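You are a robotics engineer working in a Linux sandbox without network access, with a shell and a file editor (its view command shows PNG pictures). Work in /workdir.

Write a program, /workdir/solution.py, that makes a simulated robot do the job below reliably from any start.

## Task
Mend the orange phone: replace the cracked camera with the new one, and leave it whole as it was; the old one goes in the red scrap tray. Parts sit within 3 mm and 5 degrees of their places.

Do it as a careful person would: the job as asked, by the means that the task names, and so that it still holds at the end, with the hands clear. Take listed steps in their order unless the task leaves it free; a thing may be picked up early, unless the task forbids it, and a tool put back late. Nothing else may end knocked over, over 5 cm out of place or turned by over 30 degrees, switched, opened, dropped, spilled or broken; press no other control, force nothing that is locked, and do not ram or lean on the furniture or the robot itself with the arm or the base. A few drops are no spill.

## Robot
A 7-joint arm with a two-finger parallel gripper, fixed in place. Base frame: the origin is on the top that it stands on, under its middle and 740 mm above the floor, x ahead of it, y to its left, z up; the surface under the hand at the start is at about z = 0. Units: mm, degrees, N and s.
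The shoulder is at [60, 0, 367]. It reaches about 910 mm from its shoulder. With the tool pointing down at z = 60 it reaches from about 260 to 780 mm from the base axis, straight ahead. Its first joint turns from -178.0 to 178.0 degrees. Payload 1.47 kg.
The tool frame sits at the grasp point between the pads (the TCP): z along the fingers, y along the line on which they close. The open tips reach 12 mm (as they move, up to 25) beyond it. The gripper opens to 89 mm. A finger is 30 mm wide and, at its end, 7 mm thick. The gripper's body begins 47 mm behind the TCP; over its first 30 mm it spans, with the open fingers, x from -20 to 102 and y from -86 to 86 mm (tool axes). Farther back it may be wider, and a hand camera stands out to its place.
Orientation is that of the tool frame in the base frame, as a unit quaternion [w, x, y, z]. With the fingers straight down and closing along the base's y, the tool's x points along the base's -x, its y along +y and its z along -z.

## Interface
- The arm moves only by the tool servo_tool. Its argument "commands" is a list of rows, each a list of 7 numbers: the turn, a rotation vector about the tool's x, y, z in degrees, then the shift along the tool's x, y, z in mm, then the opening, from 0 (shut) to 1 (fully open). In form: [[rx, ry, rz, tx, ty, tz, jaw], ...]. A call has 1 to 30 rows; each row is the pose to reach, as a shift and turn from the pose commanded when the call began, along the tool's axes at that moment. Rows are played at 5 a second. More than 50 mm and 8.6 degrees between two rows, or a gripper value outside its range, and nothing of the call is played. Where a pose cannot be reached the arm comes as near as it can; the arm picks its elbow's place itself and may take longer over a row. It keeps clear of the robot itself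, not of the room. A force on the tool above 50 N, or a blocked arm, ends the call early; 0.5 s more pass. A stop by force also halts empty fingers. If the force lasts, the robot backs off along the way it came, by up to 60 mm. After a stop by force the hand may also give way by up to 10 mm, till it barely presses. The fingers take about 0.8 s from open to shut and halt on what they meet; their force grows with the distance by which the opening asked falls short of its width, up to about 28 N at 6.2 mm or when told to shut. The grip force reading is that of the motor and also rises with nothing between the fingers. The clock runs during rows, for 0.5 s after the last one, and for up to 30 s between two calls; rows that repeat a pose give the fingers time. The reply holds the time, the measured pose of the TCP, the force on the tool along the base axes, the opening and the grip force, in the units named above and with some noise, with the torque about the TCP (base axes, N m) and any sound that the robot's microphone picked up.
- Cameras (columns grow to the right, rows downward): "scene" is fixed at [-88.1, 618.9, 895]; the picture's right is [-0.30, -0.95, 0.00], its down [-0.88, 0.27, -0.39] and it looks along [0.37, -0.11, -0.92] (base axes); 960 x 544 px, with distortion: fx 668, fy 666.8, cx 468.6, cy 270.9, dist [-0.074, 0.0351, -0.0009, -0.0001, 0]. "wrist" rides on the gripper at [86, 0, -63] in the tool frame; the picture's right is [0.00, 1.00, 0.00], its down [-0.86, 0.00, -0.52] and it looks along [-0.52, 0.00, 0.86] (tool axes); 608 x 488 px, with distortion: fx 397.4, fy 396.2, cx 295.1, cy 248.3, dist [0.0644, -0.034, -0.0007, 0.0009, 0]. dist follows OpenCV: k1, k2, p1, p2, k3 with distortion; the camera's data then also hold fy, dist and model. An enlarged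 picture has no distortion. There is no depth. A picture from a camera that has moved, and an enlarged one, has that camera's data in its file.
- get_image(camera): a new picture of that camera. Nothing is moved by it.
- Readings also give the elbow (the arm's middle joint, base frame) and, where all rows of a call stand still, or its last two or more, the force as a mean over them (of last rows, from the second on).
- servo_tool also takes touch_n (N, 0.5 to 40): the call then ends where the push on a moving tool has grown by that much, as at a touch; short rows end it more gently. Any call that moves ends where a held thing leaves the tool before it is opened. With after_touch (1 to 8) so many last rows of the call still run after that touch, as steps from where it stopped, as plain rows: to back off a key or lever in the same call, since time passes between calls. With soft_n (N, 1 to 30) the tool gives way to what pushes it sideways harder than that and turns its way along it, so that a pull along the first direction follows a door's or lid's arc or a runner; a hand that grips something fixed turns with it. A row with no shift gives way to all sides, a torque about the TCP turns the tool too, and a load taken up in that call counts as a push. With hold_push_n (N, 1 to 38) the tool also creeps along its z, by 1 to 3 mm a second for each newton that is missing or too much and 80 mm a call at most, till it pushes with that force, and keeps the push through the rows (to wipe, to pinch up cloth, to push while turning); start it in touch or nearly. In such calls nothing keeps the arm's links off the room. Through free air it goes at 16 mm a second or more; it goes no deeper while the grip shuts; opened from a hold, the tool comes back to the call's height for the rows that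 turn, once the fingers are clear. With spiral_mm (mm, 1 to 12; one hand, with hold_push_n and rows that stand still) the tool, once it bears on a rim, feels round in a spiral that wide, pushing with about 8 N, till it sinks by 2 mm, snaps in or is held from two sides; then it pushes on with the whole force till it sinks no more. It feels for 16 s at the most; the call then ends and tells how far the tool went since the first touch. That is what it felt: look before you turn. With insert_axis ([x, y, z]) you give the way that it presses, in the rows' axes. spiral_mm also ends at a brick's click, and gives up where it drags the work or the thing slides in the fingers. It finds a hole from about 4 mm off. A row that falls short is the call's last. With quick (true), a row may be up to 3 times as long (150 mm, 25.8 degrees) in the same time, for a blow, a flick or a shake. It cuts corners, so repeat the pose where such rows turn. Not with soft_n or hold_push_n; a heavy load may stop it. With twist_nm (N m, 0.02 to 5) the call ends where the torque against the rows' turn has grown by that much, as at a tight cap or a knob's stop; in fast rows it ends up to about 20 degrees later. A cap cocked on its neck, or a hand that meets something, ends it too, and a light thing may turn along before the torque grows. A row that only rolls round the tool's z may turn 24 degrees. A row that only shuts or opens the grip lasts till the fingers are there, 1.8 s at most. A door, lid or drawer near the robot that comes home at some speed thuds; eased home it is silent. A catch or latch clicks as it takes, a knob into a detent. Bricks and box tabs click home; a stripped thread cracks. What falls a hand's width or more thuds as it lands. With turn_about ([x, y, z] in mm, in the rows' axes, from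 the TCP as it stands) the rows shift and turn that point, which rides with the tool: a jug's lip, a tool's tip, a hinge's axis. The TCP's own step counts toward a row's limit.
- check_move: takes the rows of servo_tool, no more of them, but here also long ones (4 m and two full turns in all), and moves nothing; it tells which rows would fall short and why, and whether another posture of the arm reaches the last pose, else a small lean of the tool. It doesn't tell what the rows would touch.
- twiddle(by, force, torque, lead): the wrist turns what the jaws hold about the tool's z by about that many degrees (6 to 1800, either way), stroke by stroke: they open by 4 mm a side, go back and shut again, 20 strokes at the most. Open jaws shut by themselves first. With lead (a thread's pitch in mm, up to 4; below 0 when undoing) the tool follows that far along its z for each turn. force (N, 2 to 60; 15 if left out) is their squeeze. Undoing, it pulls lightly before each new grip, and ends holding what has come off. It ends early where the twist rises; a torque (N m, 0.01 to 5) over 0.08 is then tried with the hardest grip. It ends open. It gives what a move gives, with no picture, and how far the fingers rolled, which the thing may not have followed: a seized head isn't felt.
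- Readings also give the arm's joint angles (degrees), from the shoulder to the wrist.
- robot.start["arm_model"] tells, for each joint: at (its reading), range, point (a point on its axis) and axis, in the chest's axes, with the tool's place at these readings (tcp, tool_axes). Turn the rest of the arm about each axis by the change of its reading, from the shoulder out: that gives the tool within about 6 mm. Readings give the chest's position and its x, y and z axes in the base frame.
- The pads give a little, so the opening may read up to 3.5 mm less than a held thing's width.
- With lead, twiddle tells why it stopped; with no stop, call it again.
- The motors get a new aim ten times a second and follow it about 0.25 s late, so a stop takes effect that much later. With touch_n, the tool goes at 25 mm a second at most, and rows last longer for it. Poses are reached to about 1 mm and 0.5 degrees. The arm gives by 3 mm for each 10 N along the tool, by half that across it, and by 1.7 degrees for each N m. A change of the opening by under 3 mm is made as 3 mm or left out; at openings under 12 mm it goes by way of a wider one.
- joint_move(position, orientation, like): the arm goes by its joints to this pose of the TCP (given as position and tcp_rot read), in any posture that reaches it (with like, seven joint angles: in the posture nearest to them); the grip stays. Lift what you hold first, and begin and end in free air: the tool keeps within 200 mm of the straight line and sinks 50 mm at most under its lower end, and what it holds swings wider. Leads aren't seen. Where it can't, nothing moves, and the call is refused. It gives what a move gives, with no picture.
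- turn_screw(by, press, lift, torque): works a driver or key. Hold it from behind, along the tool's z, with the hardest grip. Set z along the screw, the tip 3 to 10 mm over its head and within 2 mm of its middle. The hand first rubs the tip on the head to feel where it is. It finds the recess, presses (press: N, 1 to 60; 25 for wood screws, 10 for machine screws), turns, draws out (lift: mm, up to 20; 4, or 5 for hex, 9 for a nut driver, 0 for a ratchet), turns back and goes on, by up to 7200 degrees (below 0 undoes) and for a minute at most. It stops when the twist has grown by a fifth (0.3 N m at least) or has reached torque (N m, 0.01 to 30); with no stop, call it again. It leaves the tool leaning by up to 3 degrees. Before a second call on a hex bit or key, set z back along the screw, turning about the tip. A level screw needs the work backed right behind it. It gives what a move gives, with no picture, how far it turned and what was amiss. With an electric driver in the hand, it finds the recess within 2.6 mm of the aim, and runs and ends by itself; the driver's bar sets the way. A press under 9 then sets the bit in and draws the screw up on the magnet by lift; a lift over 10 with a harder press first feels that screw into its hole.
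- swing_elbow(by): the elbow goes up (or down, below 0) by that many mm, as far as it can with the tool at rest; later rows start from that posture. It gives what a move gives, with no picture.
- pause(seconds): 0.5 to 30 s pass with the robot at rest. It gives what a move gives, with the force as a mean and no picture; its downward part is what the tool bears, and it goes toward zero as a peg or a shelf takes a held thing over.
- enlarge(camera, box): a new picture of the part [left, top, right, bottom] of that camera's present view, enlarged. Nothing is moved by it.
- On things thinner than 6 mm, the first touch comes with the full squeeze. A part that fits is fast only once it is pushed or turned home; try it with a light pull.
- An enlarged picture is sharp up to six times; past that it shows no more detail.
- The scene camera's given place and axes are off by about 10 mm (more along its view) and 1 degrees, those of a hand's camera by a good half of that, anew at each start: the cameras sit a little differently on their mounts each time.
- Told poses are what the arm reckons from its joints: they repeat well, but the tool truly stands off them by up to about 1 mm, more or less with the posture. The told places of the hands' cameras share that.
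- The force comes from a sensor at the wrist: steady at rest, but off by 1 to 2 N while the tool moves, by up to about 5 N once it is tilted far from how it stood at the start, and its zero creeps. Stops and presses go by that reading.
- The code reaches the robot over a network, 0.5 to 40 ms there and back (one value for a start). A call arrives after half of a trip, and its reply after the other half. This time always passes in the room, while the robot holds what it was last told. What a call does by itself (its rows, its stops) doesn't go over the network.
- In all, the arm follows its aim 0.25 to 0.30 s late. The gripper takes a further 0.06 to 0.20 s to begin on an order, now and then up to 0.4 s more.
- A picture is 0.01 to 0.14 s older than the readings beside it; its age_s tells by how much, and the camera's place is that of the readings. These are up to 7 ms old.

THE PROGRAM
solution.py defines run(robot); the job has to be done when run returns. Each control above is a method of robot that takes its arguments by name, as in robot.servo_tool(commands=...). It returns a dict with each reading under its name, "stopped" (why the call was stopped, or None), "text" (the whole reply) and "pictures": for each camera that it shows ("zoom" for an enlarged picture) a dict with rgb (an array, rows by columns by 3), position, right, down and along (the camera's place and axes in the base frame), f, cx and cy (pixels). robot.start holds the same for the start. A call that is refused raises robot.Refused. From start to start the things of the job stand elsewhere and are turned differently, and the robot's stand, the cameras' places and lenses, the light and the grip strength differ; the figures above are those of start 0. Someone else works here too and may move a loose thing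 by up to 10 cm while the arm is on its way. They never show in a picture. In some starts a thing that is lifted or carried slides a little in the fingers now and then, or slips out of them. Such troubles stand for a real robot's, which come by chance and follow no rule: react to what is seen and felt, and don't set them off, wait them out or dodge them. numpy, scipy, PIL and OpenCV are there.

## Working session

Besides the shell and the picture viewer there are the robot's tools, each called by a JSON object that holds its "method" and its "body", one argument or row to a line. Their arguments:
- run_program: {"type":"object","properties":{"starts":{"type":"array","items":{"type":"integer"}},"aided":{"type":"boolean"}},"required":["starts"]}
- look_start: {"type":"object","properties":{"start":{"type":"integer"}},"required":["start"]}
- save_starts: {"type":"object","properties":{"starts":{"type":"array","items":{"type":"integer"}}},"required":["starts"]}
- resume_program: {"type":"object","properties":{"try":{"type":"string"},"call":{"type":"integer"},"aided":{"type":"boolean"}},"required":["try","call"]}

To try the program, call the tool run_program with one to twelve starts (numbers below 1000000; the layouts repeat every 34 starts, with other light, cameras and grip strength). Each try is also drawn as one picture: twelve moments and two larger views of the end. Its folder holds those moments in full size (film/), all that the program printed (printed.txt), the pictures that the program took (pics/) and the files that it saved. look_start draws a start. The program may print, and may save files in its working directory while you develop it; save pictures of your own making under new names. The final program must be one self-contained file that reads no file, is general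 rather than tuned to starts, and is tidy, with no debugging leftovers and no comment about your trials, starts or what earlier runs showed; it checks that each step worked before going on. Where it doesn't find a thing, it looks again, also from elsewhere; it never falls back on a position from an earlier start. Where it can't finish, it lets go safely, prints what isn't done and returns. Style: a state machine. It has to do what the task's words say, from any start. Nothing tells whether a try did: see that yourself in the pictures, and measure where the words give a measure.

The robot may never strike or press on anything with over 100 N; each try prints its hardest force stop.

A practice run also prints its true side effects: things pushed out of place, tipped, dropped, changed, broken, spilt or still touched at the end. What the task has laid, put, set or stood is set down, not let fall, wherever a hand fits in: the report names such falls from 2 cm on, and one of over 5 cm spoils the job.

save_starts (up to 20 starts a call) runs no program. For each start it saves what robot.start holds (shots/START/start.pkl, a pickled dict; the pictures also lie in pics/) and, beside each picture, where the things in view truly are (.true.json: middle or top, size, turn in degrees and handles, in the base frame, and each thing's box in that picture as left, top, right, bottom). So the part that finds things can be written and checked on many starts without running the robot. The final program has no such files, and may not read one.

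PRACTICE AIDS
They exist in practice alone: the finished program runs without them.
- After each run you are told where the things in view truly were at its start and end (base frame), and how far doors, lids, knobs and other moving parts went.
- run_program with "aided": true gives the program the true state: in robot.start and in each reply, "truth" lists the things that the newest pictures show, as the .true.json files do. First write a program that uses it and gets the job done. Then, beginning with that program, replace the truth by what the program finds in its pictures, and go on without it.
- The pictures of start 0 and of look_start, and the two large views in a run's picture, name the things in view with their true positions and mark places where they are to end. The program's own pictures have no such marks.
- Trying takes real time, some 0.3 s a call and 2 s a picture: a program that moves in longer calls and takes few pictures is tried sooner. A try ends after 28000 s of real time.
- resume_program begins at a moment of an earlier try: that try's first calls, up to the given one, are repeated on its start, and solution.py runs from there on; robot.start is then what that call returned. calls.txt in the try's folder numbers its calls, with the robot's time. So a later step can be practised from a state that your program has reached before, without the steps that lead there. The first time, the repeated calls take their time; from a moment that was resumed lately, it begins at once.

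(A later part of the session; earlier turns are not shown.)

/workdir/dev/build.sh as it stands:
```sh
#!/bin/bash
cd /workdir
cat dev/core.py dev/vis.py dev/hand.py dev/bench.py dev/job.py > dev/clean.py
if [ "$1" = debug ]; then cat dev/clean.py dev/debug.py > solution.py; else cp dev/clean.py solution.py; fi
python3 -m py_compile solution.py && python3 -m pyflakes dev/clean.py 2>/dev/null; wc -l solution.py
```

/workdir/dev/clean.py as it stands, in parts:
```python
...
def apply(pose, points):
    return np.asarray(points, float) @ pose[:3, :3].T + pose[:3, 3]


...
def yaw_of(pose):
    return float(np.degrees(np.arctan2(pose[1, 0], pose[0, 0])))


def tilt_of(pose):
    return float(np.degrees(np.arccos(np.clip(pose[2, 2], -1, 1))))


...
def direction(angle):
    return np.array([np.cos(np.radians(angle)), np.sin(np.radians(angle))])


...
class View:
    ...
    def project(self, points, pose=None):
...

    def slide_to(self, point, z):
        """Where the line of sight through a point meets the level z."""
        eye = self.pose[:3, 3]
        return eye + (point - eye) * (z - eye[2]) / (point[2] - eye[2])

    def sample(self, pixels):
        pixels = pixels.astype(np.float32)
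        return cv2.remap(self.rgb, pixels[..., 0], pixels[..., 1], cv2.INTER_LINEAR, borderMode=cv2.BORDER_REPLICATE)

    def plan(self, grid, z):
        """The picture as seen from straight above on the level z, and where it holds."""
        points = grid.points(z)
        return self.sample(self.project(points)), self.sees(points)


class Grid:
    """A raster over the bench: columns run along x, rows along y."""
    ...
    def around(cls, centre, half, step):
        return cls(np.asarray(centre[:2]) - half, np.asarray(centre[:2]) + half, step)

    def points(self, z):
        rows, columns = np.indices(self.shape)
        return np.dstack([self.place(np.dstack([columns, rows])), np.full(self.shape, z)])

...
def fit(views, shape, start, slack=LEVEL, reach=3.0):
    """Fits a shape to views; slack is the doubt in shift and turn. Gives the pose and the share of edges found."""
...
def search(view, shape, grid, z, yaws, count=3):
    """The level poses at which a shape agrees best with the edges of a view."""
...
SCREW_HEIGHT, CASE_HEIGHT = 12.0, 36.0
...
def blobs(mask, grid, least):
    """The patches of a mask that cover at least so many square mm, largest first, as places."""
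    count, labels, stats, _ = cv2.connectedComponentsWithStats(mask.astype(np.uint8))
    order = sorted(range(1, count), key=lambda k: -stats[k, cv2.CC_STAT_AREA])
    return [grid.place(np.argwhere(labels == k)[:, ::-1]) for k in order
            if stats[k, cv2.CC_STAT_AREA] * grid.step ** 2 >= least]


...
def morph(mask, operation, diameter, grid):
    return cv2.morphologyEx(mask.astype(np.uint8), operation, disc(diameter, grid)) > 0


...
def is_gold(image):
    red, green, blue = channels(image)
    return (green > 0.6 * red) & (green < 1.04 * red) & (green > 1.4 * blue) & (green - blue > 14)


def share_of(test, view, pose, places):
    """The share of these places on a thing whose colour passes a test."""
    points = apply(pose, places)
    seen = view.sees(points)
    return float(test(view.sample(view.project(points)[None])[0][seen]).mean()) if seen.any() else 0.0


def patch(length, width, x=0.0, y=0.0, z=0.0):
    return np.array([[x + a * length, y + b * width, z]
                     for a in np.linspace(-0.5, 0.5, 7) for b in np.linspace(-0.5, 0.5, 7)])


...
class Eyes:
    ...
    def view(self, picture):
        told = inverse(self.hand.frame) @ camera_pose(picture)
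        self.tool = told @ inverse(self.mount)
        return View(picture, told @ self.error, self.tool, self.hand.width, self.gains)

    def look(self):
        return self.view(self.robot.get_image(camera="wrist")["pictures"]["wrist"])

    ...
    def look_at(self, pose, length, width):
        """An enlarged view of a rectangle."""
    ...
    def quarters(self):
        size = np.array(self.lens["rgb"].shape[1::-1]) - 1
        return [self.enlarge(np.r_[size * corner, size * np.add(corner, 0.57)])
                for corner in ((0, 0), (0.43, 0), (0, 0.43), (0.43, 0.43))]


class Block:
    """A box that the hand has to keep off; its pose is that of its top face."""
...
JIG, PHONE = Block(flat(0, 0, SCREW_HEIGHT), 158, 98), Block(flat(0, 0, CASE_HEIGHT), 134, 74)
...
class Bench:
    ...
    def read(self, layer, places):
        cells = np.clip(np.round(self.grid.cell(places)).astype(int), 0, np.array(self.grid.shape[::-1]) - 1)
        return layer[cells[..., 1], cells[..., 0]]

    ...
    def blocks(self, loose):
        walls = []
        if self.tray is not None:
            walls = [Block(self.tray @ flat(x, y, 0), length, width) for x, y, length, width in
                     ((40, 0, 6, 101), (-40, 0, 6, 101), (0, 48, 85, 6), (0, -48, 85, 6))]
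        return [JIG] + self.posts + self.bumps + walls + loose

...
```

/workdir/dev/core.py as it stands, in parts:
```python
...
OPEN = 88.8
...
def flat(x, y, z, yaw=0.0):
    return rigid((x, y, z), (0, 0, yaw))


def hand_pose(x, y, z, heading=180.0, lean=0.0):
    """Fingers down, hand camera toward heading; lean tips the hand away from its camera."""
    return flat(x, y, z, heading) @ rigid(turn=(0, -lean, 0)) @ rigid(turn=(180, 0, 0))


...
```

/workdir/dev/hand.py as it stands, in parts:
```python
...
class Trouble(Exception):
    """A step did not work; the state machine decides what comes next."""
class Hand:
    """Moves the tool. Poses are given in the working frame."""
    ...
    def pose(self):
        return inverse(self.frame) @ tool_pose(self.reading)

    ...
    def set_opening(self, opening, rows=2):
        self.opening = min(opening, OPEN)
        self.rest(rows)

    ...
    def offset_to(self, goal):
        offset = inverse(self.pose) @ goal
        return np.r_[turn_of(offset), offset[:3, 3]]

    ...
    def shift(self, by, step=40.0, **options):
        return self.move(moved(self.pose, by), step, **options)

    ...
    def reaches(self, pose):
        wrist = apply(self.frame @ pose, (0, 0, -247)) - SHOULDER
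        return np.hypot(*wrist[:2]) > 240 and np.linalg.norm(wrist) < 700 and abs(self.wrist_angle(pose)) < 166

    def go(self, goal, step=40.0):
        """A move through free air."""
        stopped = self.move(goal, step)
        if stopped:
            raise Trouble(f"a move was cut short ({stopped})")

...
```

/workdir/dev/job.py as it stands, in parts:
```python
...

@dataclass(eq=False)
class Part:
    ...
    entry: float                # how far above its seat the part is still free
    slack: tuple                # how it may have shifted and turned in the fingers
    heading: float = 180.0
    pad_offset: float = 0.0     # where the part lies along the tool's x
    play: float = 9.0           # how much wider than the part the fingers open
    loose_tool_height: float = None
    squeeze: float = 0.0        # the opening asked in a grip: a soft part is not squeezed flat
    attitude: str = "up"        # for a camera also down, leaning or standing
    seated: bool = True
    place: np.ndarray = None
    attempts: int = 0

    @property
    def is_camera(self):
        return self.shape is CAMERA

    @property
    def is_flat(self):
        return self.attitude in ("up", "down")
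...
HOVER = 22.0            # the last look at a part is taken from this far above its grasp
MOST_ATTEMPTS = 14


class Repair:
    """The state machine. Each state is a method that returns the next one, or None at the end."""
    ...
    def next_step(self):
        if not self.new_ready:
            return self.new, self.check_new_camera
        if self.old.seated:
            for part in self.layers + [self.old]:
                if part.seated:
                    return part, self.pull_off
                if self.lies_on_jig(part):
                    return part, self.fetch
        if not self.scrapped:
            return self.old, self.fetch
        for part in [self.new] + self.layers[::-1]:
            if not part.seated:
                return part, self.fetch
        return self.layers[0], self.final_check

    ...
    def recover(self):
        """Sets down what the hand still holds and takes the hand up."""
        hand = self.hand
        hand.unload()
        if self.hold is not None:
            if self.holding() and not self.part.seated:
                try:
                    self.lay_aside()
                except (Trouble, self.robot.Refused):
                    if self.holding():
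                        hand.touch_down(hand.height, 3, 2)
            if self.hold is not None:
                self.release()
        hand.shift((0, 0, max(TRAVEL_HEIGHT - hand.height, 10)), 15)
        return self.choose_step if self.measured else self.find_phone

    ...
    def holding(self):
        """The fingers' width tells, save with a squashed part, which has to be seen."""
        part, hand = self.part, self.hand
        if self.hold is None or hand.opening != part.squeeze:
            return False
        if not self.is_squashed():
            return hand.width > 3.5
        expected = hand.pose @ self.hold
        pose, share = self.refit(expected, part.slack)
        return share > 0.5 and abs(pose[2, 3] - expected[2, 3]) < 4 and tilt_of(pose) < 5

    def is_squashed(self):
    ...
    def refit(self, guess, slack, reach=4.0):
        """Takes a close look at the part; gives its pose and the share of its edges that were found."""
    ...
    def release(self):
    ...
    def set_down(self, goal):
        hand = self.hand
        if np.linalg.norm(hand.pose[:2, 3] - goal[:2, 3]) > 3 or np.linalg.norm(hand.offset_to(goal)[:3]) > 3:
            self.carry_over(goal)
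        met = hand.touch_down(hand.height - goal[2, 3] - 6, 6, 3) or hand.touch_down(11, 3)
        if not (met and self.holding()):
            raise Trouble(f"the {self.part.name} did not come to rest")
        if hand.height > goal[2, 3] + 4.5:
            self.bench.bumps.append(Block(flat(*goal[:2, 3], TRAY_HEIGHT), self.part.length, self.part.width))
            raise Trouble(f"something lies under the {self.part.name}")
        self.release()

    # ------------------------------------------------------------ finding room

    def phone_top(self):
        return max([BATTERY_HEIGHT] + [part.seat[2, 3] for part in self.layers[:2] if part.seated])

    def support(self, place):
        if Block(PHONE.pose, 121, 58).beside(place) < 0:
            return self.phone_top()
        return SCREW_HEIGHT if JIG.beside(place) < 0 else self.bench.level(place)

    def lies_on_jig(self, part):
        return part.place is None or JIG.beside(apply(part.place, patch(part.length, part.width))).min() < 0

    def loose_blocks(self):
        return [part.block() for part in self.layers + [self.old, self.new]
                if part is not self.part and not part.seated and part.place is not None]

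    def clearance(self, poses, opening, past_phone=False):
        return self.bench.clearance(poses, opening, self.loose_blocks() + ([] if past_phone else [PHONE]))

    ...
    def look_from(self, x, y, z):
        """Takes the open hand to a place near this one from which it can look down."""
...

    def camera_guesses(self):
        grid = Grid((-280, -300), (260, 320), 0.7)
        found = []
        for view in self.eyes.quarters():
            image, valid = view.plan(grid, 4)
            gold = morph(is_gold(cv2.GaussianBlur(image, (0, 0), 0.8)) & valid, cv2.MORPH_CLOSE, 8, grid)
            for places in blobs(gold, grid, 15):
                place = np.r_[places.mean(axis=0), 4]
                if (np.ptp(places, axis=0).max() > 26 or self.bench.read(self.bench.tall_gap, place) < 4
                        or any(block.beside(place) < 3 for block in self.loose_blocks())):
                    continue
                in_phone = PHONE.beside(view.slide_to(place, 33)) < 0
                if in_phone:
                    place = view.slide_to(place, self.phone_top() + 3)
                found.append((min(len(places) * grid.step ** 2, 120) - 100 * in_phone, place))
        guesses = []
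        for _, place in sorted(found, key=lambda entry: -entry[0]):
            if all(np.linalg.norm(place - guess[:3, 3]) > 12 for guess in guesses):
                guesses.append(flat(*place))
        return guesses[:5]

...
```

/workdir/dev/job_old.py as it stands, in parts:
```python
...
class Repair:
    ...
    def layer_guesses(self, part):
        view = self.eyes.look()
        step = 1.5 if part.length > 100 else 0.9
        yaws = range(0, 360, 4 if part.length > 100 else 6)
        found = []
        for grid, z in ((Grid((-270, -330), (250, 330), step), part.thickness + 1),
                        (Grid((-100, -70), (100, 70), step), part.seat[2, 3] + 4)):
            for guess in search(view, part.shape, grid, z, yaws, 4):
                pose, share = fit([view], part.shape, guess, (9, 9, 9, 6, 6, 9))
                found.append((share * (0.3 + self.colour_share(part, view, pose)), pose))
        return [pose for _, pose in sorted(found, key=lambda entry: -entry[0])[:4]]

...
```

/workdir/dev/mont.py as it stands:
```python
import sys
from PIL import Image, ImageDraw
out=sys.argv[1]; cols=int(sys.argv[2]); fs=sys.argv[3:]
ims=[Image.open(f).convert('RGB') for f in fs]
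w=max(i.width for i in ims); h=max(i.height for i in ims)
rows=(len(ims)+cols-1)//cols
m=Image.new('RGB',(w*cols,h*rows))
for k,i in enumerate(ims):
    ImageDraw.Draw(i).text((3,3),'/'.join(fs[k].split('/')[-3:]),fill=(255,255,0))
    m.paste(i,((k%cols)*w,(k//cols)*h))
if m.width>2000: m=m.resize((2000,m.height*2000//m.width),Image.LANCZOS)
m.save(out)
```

{"method": "resume_program", "body": {
  "try": "043_start6",
  "call": 273
}}

```text
start 6: the program ran to its end; ended at 852 s after 407 calls; force stops 1, the hardest at 1143 N; side effects: none; picture: runs/046_start6/film.png
truly, at the start (base frame, mm): opened chassis middle [520.0, -220.0, 23.0], turned -180.0 degrees; rear shell middle [520.0, -220.0, 30.0], turned -180.0 degrees; new camera middle [631.0, -77.0, 2.0], turned -33.0 degrees; bumper case middle [520.0, -220.0, 31.0], turned -180.0 degrees; red scrap tray top [666.0, -249.0, 4.0], turned 163.0 degrees; contact plate middle [120.0, -317.0, 19.0], turned -178.0 degrees; round cell middle [130.0, -237.0, 35.0], turned -130.0 degrees; round cell middle [88.0, -237.0, 35.0], turned -30.0 degrees; round cell middle [130.0, -185.0, 35.0], turned 180.0 degrees; round cell middle [46.0, -237.0, 35.0], turned 70.0 degrees; round cell middle [88.0, -185.0, 35.0], turned -80.0 degrees; charger board middle [5.0, -317.0, 19.0], turned 178.0 degrees; round cell middle [4.0, -237.0, 35.0], turned 170.0 degrees; round cell middle [46.0, -185.0, 35.0], turned 20.0 degrees; round cell middle [4.0, -185.0, 35.0], turned 120.0 degrees; power bank leaflet middle [-95.0, -519.0, 133.0], turned 180.0 degrees
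truly, at the end (base frame, mm): opened chassis middle [520.0, -220.0, 23.0], turned 180.0 degrees; customer board middle [520.0, -257.0, 26.0], turned -180.0 degrees; lower board middle [520.0, -172.0, 26.0], turned 180.0 degrees; fitted battery middle [520.0, -209.0, 28.0], turned 180.0 degrees; lens bracket middle [520.0, -269.0, 30.0], turned -179.0 degrees; top shield middle [487.0, -335.0, 5.0], turned -126.0 degrees; speaker box middle [520.0, -172.0, 29.0], turned 180.0 degrees; rear shell middle [319.0, -211.0, 7.0], turned -180.0 degrees; new camera middle [535.0, -269.0, 29.0], turned 1.0 degrees; second camera middle [519.0, -269.0, 29.0], turned -180.0 degrees; chip can middle [532.0, -246.0, 29.0], turned -180.0 degrees; sim reader middle [508.0, -246.0, 29.0], turned -180.0 degrees; bumper case middle [400.0, -212.0, 8.0], turned 180.0 degrees; cracked camera middle [660.0, -257.0, 6.0], turned 180.0 degrees; red scrap tray top [666.0, -249.0, 4.0], turned 163.0 degrees; repair leaflet middle [522.0, -484.0, 133.0], turned -179.0 degrees
98 [  90.1 -114.2   27.2] [0.6 1.  1.3] 54.0 [-0.3 -0.6  2.2] 
133 [  90.2 -117.3   28. ] [0.3 0.1 0.1] 54.0 [-0.1 -0.2  2. ] 
135 [  91.7 -114.4   28.1] [ -3.9 -12.8  -3.8] 42.9 [-0.2  3.9 21.2] stopped in row 1: the force on the tool passed its limit at 1143 N (th
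done 135
```

```bash
cd /workdir; cat > dev/e5.py <<'EOF'

np.set_printoptions(suppress=True,linewidth=170,precision=1)
def run(robot):
    h=Hand(robot); h.frame=flat(520,-220,0,270); h.opening=63
    rng=np.random.default_rng(2); v=-115.2
    for k in range(500):
        last=v; v=-115.5+rng.uniform(-1.5,1.5)
        goal=hand_pose(90.5+rng.uniform(-1,1),v,28.2+rng.uniform(-.5,.5),180+rng.uniform(-.4,.4))
        o=list(h.offset_to(goal))
        h.reading=robot.servo_tool(commands=[o+[w/OPEN] for w in JAWS]); s=h.reading['stopped']
        if s or abs(h.width-54)>.5:
            print(k,'last v %.1f'%last,goal[:3,3],h.pose[:3,3]-goal[:3,3],h.width,h.force,(s or '')[:70])
            if abs(h.width-54)>1: break
        h.set_opening(63,1)
    print('done',k)
JAWS=(63,63,57.5,54.4,51.3,48,0)
EOF
cat dev/core.py dev/vis.py dev/hand.py dev/e5.py > solution.py
```

```text
(no output)
```

{"method": "resume_program", "body": {
  "try": "043_start6",
  "call": 273
}}

```text
start 6: the program ran to its end; ended at 1032 s after 379 calls; force stops 1, the hardest at 92 N; side effects: mend shield is still touched; picture: runs/047_start6/film.png
truly, at the start (base frame, mm): opened chassis middle [520.0, -220.0, 23.0], turned -180.0 degrees; rear shell middle [520.0, -220.0, 30.0], turned -180.0 degrees; new camera middle [631.0, -77.0, 2.0], turned -33.0 degrees; bumper case middle [520.0, -220.0, 31.0], turned -180.0 degrees; red scrap tray top [666.0, -249.0, 4.0], turned 163.0 degrees; contact plate middle [120.0, -317.0, 19.0], turned -178.0 degrees; round cell middle [130.0, -237.0, 35.0], turned -130.0 degrees; round cell middle [88.0, -237.0, 35.0], turned -30.0 degrees; round cell middle [130.0, -185.0, 35.0], turned 180.0 degrees; round cell middle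 [46.0, -237.0, 35.0], turned 70.0 degrees; round cell middle [88.0, -185.0, 35.0], turned -80.0 degrees; charger board middle [5.0, -317.0, 19.0], turned 178.0 degrees; round cell middle [4.0, -237.0, 35.0], turned 170.0 degrees; round cell middle [46.0, -185.0, 35.0], turned 20.0 degrees; round cell middle [4.0, -185.0, 35.0], turned 120.0 degrees; power bank leaflet middle [-95.0, -519.0, 133.0], turned 180.0 degrees
truly, at the end (base frame, mm): opened chassis middle [520.0, -220.0, 23.0], turned 180.0 degrees; customer board middle [520.0, -257.0, 26.0], turned -180.0 degrees; lower board middle [520.0, -172.0, 26.0], turned 180.0 degrees; fitted battery middle [520.0, -209.0, 28.0], turned 180.0 degrees; lens bracket middle [520.0, -269.0, 30.0], turned -179.0 degrees; top shield middle [413.0, -319.0, 23.0], turned 180.0 degrees; speaker box middle [520.0, -172.0, 29.0], turned 180.0 degrees; rear shell middle [319.0, -211.0, 7.0], turned -180.0 degrees; new camera middle [535.0, -269.0, 29.0], turned 1.0 degrees; second camera middle [519.0, -269.0, 29.0], turned -180.0 degrees; chip can middle [532.0, -246.0, 29.0], turned -180.0 degrees; sim reader middle [508.0, -246.0, 29.0], turned -180.0 degrees; bumper case middle [400.0, -212.0, 8.0], turned 180.0 degrees; cracked camera middle [660.0, -257.0, 6.0], turned 180.0 degrees; red scrap tray top [666.0, -249.0, 4.0], turned 163.0 degrees; repair leaflet middle [522.0, -484.0, 133.0], turned -179.0 degrees
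189 last v -116.3 [  90.4 -115.8   27.9] [3.3 2.7 5.5] 69.1 [-0.7 -0.3  2.9] stopped in row 6: the force on the tool passed its limit at 92 N (the 
done 189
```

```bash
cd /workdir; cat > dev/e5.py <<'EOF'

np.set_printoptions(suppress=True,linewidth=170,precision=1)
def run(robot):
    h=Hand(robot); h.frame=flat(520,-220,0,270); h.opening=63
    rng=np.random.default_rng(3)
    for name,c,w,lean,n in CONDS:
        h.opening=w+9; h.shift((0,0,25),5); h.go(hand_pose(*c[:2],h.height,180,lean)); h.go(hand_pose(*c,180,lean),5); hits=0
        for k in range(0,n,5):
            rows=[]
            for j in range(5):
                goal=hand_pose(c[0]+rng.uniform(-1,1),c[1]+rng.uniform(-1.5,1.5),c[2]+rng.uniform(-.5,.5),180+rng.uniform(-.4,.4),lean)
                o=list(h.offset_to(goal)); rows+=[o+[x/OPEN] for x in (w+9,w+9,0,0,w+9)]
            h.reading=robot.servo_tool(commands=rows[:-1]); s=h.reading['stopped']
            if s or abs(h.width-w)>.6:
                print(name,k,h.pose[:3,3]-c,h.width,h.force,(s or '')[:70]); hits+=1
                if abs(h.width-w)>1 or hits>3: break
            h.set_opening(w+9,1)
        print(name,'done',k)
        h.set_opening(w+9,2)
CONDS=[('shell',(-9,-201,26.3),58,0,300),('shield lean',(90.5,-115.5,28.2),54,2.5,500)]
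EOF
cat dev/core.py dev/vis.py dev/hand.py dev/e5.py > solution.py
```

```text
(no output)
```

{"method": "resume_program", "body": {
  "try": "043_start6",
  "call": 273
}}

```text
start 6: the program ran to its end; ended at 1393 s after 205 calls; force stops 0; side effects: none; picture: runs/048_start6/film.png
truly, at the start (base frame, mm): opened chassis middle [520.0, -220.0, 23.0], turned -180.0 degrees; rear shell middle [520.0, -220.0, 30.0], turned -180.0 degrees; new camera middle [631.0, -77.0, 2.0], turned -33.0 degrees; bumper case middle [520.0, -220.0, 31.0], turned -180.0 degrees; red scrap tray top [666.0, -249.0, 4.0], turned 163.0 degrees; contact plate middle [120.0, -317.0, 19.0], turned -178.0 degrees; round cell middle [130.0, -237.0, 35.0], turned -130.0 degrees; round cell middle [88.0, -237.0, 35.0], turned -30.0 degrees; round cell middle [130.0, -185.0, 35.0], turned 180.0 degrees; round cell middle [46.0, -237.0, 35.0], turned 70.0 degrees; round cell middle [88.0, -185.0, 35.0], turned -80.0 degrees; charger board middle [5.0, -317.0, 19.0], turned 178.0 degrees; round cell middle [4.0, -237.0, 35.0], turned 170.0 degrees; round cell middle [46.0, -185.0, 35.0], turned 20.0 degrees; round cell middle [4.0, -185.0, 35.0], turned 120.0 degrees; power bank leaflet middle [-95.0, -519.0, 133.0], turned 180.0 degrees
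truly, at the end (base frame, mm): opened chassis middle [520.0, -220.0, 23.0], turned 180.0 degrees; customer board middle [520.0, -257.0, 26.0], turned -180.0 degrees; lower board middle [520.0, -172.0, 26.0], turned 180.0 degrees; fitted battery middle [520.0, -209.0, 28.0], turned 180.0 degrees; lens bracket middle [520.0, -269.0, 30.0], turned -179.0 degrees; top shield middle [396.0, -360.0, 6.0], turned -134.0 degrees; speaker box middle [520.0, -172.0, 29.0], turned 180.0 degrees; rear shell middle [319.0, -240.0, 7.0], turned -180.0 degrees; new camera middle [535.0, -269.0, 29.0], turned 1.0 degrees; second camera middle [519.0, -269.0, 29.0], turned -180.0 degrees; chip can middle [532.0, -246.0, 29.0], turned -180.0 degrees; sim reader middle [508.0, -246.0, 29.0], turned -180.0 degrees; bumper case middle [400.0, -212.0, 8.0], turned 180.0 degrees; cracked camera middle [660.0, -257.0, 6.0], turned 180.0 degrees; red scrap tray top [666.0, -249.0, 4.0], turned 163.0 degrees; repair leaflet middle [522.0, -484.0, 133.0], turned -179.0 degrees
shell done 295
shield lean 50 [0.5 0.8 0.1] 54.8 [-0.2  0.6  0.5] 
shield lean 190 [0.9 0.3 0.1] 0.0 [-0.3  0.8  0.3] 
shield lean done 190
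```

```bash
cd /workdir; ls runs/043_start0/pics | grep png | tail -8 | tr '\n' ' '; P=runs/043_start0/pics; python3 dev/mont.py /tmp/m.png 2 $(ls $P/*zoom.png | tail -2)
```

```text
477_zoom.png 489_zoom.png 492_zoom.png 497_wrist.png 499_wrist.png 502_zoom.png 505_zoom.png 518_zoom.png 
```

View /tmp/m.png

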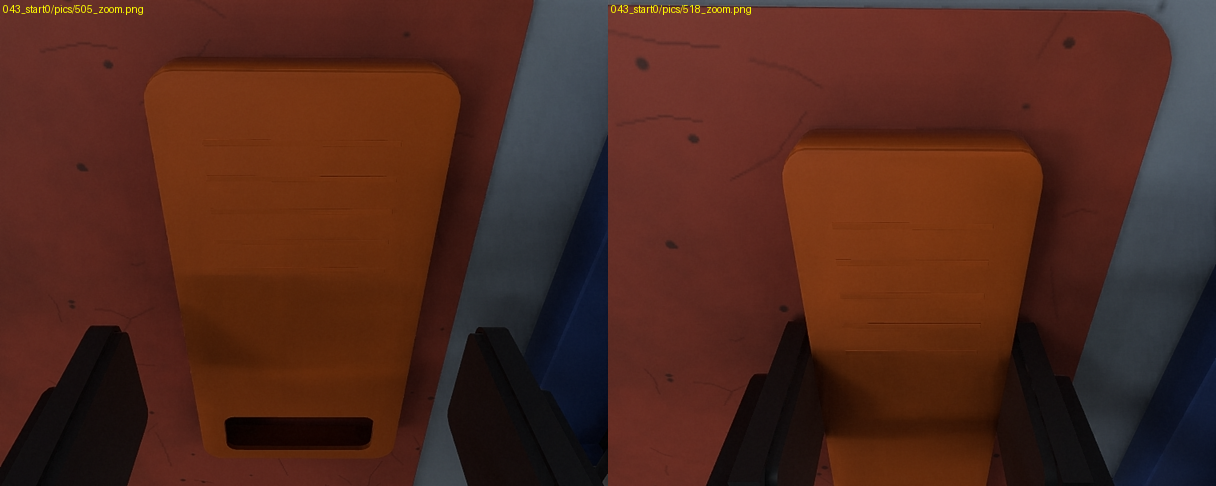

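```bash
cd /workdir; python3 - <<'EOF'
def sub(f,a,b,n=1):
    s=open(f).read(); assert s.count(a)>=1,(f,a); 
    if n==1: assert s.count(a)==1,(f,a,s.count(a))
    open(f,'w').write(s.replace(a,b))
J='dev/job.py'
sub(J,'''        expected = hand.pose @ self.hold
        pose, share = self.refit(expected, part.slack)
        return share > 0.5 and abs(pose[2, 3] - expected[2, 3]) < 4 and tilt_of(pose) < 5
''','''        view = self.eyes.look()
        top = view.tool @ flat(27, 0, self.hold[2, 3])
        beside = np.vstack([patch(14, 1, y=side * (hand.width / 2 + 3)) for side in (-1, 1)])
        between = patch(14, hand.width - 6)
        return share_of(part.colour, view, top, between) > 0.8 and share_of(part.colour, view, top, beside) < 0.3
''')
EOF
cat > dev/sub.py <<'EOF'
def sub(f,a,b,n=1):
    f='/workdir/dev/'+f+'.py'
    s=open(f).read(); assert s.count(a)>=1,(f,a)
    if n==1: assert s.count(a)==1,(f,a,s.count(a))
    open(f,'w').write(s.replace(a,b))
EOF
grep -B6 -A30 "^!! 200" runs/043_start3/log.txt | cut -c1-200; echo; grep -B4 -A12 "^!! 135" runs/043_start5/log.txt | cut -c1-200
```

```text
pick_up new camera call 185 t 253.4
    refit 189 [  36.2 -110.1    6.4    0.     0.    31.6] share 1.00 moved [-0.7  0.9 -0.   0.   0.  -0.1] truth [  35.5 -111.6    4. ] top 7.0 yaw 31.9 tilt 0
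     # 194 {'touch_n': 3} [  32.3 -104.7   26.9] F [0.4 0.  0.6] w 19.7  stopped in row 3: touch
    grip 197 tool [  32.2 -104.8   27.7] head 122 w 12.9 hold [-6.5  0.6 21.7]
seat new camera call 198 t 269.9
     # 200 {} [45.6  2.3 67.2] F [0.4 0.  0.1] w 0.0  stopped in row 8: the held thing left the tool
!! 200 a move was cut short (stopped in row 8: the held thing left the tool; the commanded pose is now the measured one)
recover new camera call 200 t 275.1
    release 203 [46.7 -4.2 34.9  0.   0.   4.8]
    survey 209 tray [137.4  12.6  15.6   0.   -0.   12.5]
fetch new camera call 209 t 287.9
    inspect_camera 215 [46.7 -4.2 34.9] -> [ 26.3 -12.7  34.9   0.    0.   90. ] leaning truth [ 39.9 -45.1  14. ] top 17.0 yaw -4.1 tilt 0
pick_up new camera call 215 t 295.0
     # 224 {'touch_n': 3} [ 20.7 -12.4  56.4] F [0.5 0.  0.3] w 22.1  stopped in row 3: touch
!! 227 the fingers missed the new camera
recover new camera call 227 t 309.2
    release 230 [ 26.3 -12.7  34.9   0.    0.   90. ]
    survey 235 tray [137.4  12.4  15.8   0.   -0.   12.4]
fetch new camera call 235 t 319.3
    inspect_camera 241 [ 26.3 -12.7  34.9] -> [ 26.5 -12.7  34.9   0.    0.   90. ] leaning truth [ 39.9 -45.1  14. ] top 17.0 yaw -4.1 tilt 0
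pick_up new camera call 241 t 326.5
     # 250 {'touch_n': 3} [ 20.9 -13.1  56.6] F [ 0.3 -0.3  0.8] w 21.8  stopped in row 3: touch
!! 253 the fingers missed the new camera

    refit 133 [47.9  0.2 32.4  0.  -0.  -0.2] share 0.80 moved [-0.3  0.2  0.2  0.  -0.  -0.1] truth [49.7  0.3 30. ] top 33.0 yaw 0.2 tilt 0
     # 134 {} [48.   0.3 65.4] F [ 0.  -0.2 -0.1] w 48.0 pop 
lay_aside lens bracket call 134 t 174.4
     # 135 {} [  74.1 -190.3   66.4] F [-0.2  0.2  0.1] w 33.9  stopped in row 12: the held thing left the tool
!! 135 a move was cut short (stopped in row 12: the held thing left the tool; the commanded pose is now the measured one)
recover lens bracket call 135 t 177.6
    release 138 [  73.8 -190.2    7.6    0.     0.    -0.2]
    survey 143 tray [-153.2   18.1   16.    -0.    -0.    69.7]
pull_off cracked camera call 143 t 187.6
    refit 147 [48.6 14.9 30.7  0.  -0.  -0.3] share 0.96 moved [ 0.6 -0.1  0.   0.  -0.  -0.3] truth [48.9 15.1 29. ] top 31.0 yaw 0.2 tilt 0
     # 152 {'touch_n': 3} [48.6 20.7 51.3] F [ 0.1 -0.1  0.8] w 17.3  stopped in row 3: touch
     # 154 {} [48.5 20.3 52.2] F [ 0.4 -0.3  0.3] w 13.1 pop 
    grip 155 tool [48.5 20.3 52.2] head 90 w 13.1 hold [-5.4  0.  21.8]
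    refit 157 [48.2 14.7 30.4 -0.  -0.   0.3] share 0.98 moved [-0.4 -0.2  0.  -0.  -0.   0.6] truth [48.9 15.1 29. ] top 32.0 yaw 0.2 tilt 0
scrap cracked camera call 158 t 207.8
     # 162 {'touch_n': 3} [-156.    17.2   29.5] F [-0.1  0.   0.5] w 13.1  stopped in row 10: touch
    release 164 [-155.7   11.2    8.4    0.     0.     0.8]
```

```bash
cd /workdir; P=runs/043_start3/pics; ls $P | grep png | tail -16 | tr '\n' ' '; python3 dev/mont.py /tmp/m.png 2 $(ls $P/*zoom.png | tail -2) $(ls $P/*wrist.png | tail -2)
```

```text
199_wrist.png 203_zoom.png 207_zoom.png 209_wrist.png 211_wrist.png 214_zoom.png 217_zoom.png 222_zoom.png 242_wrist.png 244_wrist.png 247_zoom.png 250_zoom.png 269_wrist.png 272_wrist.png 275_zoom.png 278_zoom.png 
```

View /tmp/m.png

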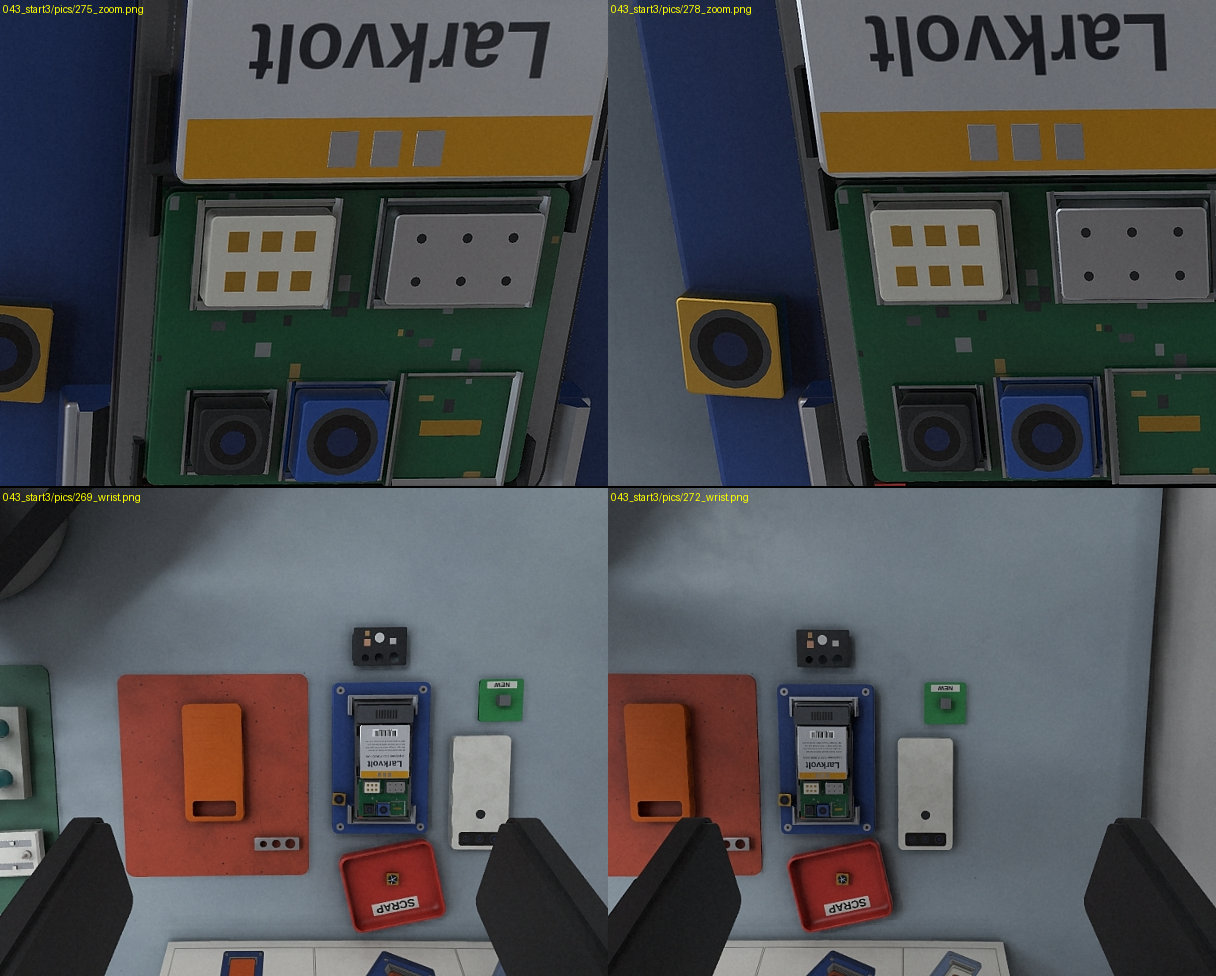

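```bash
cd /workdir; python3 - <<'EOF'
import glob
from PIL import Image
fs=[]
for r in ('043_start2','033_start12','033_start1','033_start8'):
    z=sorted(glob.glob(f'runs/{r}/pics/*zoom.png'))
    fs+= [z[-2]]
for r in ('043_start2','043_start4','043_start5','043_start6'):
    z=sorted(glob.glob(f'runs/{r}/pics/*zoom.png')); fs+=[z[5]]
m=Image.new('RGB',(4*260,2*260))
for k,f in enumerate(fs):
    m.paste(Image.open(f).crop((174,114,434,374)),((k%4)*260,(k//4)*260))
m.save('/tmp/m.png')
EOF
```

```text
(no output)
```

View /tmp/m.png

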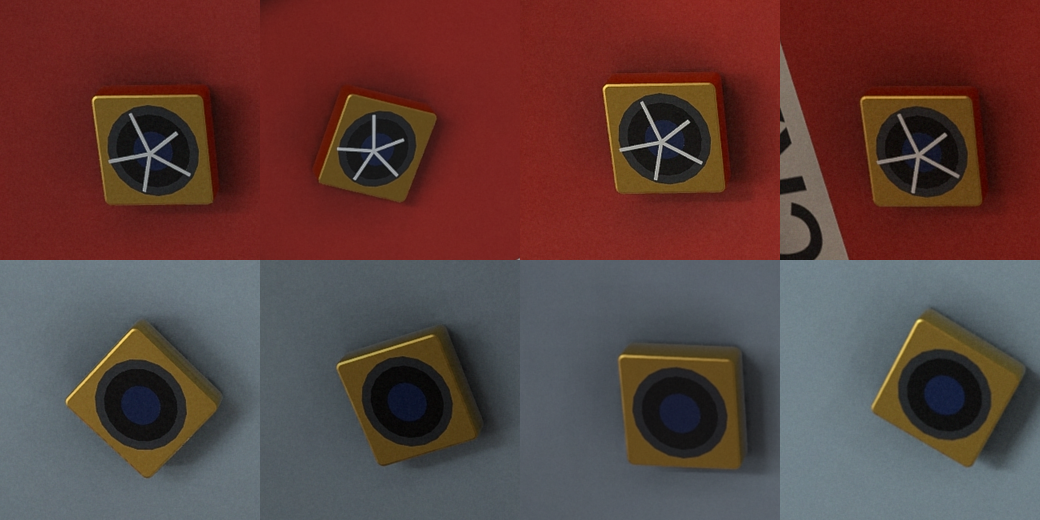

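```bash
cd /workdir/dev; python3 - <<'EOF'
from sub import sub
s=open('job.py').read()
a=s.index('    def camera_guesses(self):'); b=s.index('def run(robot):')
new='''    def gold_patches(self, view, grid, z, gap):
        """Patches of gold of a camera's size, other than the phone's own gold and the other camera."""
        image, valid = view.plan(grid, z)
        gold = is_gold(cv2.GaussianBlur(image, (0, 0), 0.9)) & valid
        other = self.old if self.part is self.new else self.new
        place = other.seat if other.seated else other.place
        for block in PHONE_GOLD + ([] if place is None else [Block(place, 16, 16)]):
            gold &= block.beside(view.slide_to(grid.points(z), block.pose[2, 3])) > 0
        return [places for places in blobs(morph(gold, cv2.MORPH_CLOSE, gap, grid), grid, 14)
                if 7 < np.ptp(places, axis=0).max() < 26]

    def camera_guesses(self):
        grid = Grid((-280, -300), (260, 320), 0.7)
        found = []
        for view in self.eyes.quarters():
            for places in self.gold_patches(view, grid, 4, 8):
                place = np.r_[places.mean(axis=0), 4]
                if self.bench.read(self.bench.tall_gap, place) < 4:
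                    continue
                for block, top in ((PHONE, self.phone_top()), (JIG, SCREW_HEIGHT)):
                    if block.beside(view.slide_to(place, top + 3)) < 0:
                        place = view.slide_to(place, top + 3)
                        break
                found.append((min(len(places) * grid.step ** 2, 120), place))
        guesses = []
        for _, place in sorted(found, key=lambda entry: -entry[0]):
            if all(np.linalg.norm(place - guess[:3, 3]) > 12 for guess in guesses):
                guesses.append(flat(*place))
        return guesses[:5]

    def inspect_camera(self, guess):
        """The pose of the wanted camera if it lies near the guess; notes its attitude."""
        part = self.part
        x, y, z = guess[:3, 3]
        views, sights = [], []
        for side in (-1, 1):
            self.look_from(x + 20, y + 45 * side, z + 150)
            view = self.eyes.look_at(guess, 56, 56)
            patches = self.gold_patches(view, Grid.around((x, y), 28, 0.25), z, 4)
            if not patches:
                return None
            centre, sides, angle = cv2.minAreaRect(patches[0].astype(np.float32))
            views.append(view)
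            sights.append((np.r_[centre, z], angle + 90 * (sides[0] < sides[1]), max(sides)))
        levels = np.arange(2.0, 46.0, 0.5)
        misses = [np.linalg.norm(views[0].slide_to(sights[0][0], level) - views[1].slide_to(sights[1][0], level))
                  for level in levels]
        z = levels[np.argmin(misses)]
        middle = np.mean([view.slide_to(sight[0], z) for view, sight in zip(views, sights)], axis=0)
        for part.attitude in ("up", "down"):
            pose = self.fit_flat_camera(views, middle)
            if pose is not None:
                cracked = all(shows_crack(view, pose) for view in views)
                return pose if part.attitude == "down" or cracked == (part is self.old) else None
        if min(misses) > 5 or min(sight[2] for sight in sights) < 9:
            return None
        propped = any(block.beside(middle) < 10 for block in self.bench.blocks(self.loose_blocks()))
        part.attitude = "leaning" if propped else "standing"
        along = np.degrees(np.angle(sum(np.exp(2j * np.radians(sight[1])) for sight in sights))) / 2
        floor = self.bench.level(middle) if z < SCREW_HEIGHT + 2 else self.support(middle)
        return flat(*middle[:2], floor + part.thickness, along)

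    def fit_flat_camera(self, views, middle):
        part = self.part
        top = self.support(middle) + part.thickness
        rim = [(a, b, 0) for a in (-5.4, 5.4) for b in (-5.4, 5.4)]
        for level in (top, middle[2]):
            pose = search(views[0], part.face, Grid.around(middle, 15, 0.25), level, range(0, 90, 5), 1)[0]
            pose, share = fit(views, part.face, pose, (3, 3, 3, 1.5, 1.5, 9), 2)
            blank = np.mean([share_of(is_gold, view, pose, patch(6, 6)) for view in views])
            framed = np.mean([share_of(is_gold, view, pose, rim) for view in views])
            faced = blank > 0.8 if part.attitude == "down" else blank < 0.3
            if share > 0.7 and framed > 0.7 and tilt_of(pose) < 4 and faced:
                known = abs(top - pose[2, 3]) < 1.5 and PHONE.beside(middle) > 0
                return flat(*pose[:2, 3], top if known else pose[2, 3], yaw_of(pose))
        return None


'''
open('job.py','w').write(s[:a]+new+s[b:])
sub('job','''@dataclass(eq=False)''','''def shows_crack(view, pose):
    """Whether light lines cross the dark ring of a camera's lens."""
    ring = [(*(3.2 * direction(angle)), 0) for angle in range(0, 360, 3)]
    corners = [(a, b, 0) for a in (-5.2, 5.2) for b in (-5.2, 5.2)]
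    lens, frame = (view.sample(view.project(apply(pose, places))[None])[0, :, 0] for places in (ring, corners))
    return np.mean(lens > 0.6 * np.median(frame)) > 0.03


@dataclass(eq=False)''')
sub('job','''MOST_ATTEMPTS = 14
''','''MOST_ATTEMPTS = 14
PHONE_GOLD = [Block(flat(14, 0, 30.5), 9, 50), Block(flat(26.3, -12.7, 31), 9.5, 13.5),
              Block(flat(47.5, 15, 26.6), 5, 11)]      # battery label, SIM reader, contact in the socket
''')
sub('core','''    def slide_to(self, point, z):
        """Where the line of sight through a point meets the level z."""
        eye = self.pose[:3, 3]
        return eye + (point - eye) * (z - eye[2]) / (point[2] - eye[2])''','''    def slide_to(self, points, z):
        """Where the lines of sight through points meet the level z."""
        eye = self.pose[:3, 3]
        return eye + (points - eye) * (z - eye[2]) / (points[..., 2:] - eye[2])''')
# parts that were dropped are fetched and laid aside properly
sub('job','''    seated: bool = True
    place''','''    seated: bool = True
    astray: bool = False        # it left the fingers and may lie in the way
    place''')
sub('job','''                if self.lies_on_jig(part):''','''                if part.astray:''')
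sub('job','''    def lies_on_jig(self, part):
        return part.place is None or JIG.beside(apply(part.place, patch(part.length, part.width))).min() < 0

''','')
sub('job','''            if self.hold is not None:
                self.release()
''','''            if self.hold is not None:
                self.release()
                self.part.astray = True
''')
sub('job','''            raise Trouble(f"something lies under the {self.part.name}")
        self.release()
''','''            raise Trouble(f"something lies under the {self.part.name}")
        self.release()
        self.part.astray = False
''')
sub('job','''    def loose_blocks(self):
        return [part.block() for part in self.layers + [self.old, self.new]
                if part is not self.part and not part.seated and part.place is not None]
''','''    def loose_blocks(self):
        return [part.block() for part in self.layers + [self.old, self.new]
                if part is not self.part and not part.seated and part.place is not None]
''')
EOF
grep -n "astray" job.py; cd ..; dev/build.sh debug
```

```text
42:    astray: bool = False        # it left the fingers and may lie in the way
188:                if part.astray:
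219:                self.part.astray = True
518:        self.part.astray = False
1597 solution.py
```

```bash
cd /workdir/dev; python3 - <<'EOF'
from sub import sub
sub('job','''    def clearance(self, poses, opening, past_phone=False):
        return self.bench.clearance(poses, opening, self.loose_blocks() + ([] if past_phone else [PHONE]))

    def first_clear(self, poses, room, past_phone=False):
        opening = max(self.hand.width, self.part.width) + self.part.play
        for pose in poses:
            if self.hand.reaches(pose) and self.clearance([pose], opening, past_phone)[0] > room:
''','''    def clearance(self, poses, opening, over=None):
        """The hand's room at these poses; what lies under the place "over" bears the part and is not in the way."""
        blocks = [block for block in self.loose_blocks() + [PHONE] if over is None or block.beside(over) > 0]
        return self.bench.clearance(poses, opening, blocks)

    def first_clear(self, poses, room, over=None):
        opening = max(self.hand.width, self.part.width) + self.part.play
        for pose in poses:
            if self.hand.reaches(pose) and self.clearance([pose], opening, over)[0] > room:
''')
sub('job',"self.first_clear(poses, 2, past_phone=True)","self.first_clear(poses, 2, over=PHONE.pose[:3, 3])")
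sub('job',"        on_phone = PHONE.beside(part.place[:3, 3]) < 0\n","        over = part.place[:3, 3] if part.place[2, 3] > part.thickness + 7 else None\n")
sub('job',"self.clearance(poses, opening, on_phone)","self.clearance(poses, opening, over)")
EOF
cd ..; dev/build.sh debug
```

```text
1599 solution.py
```

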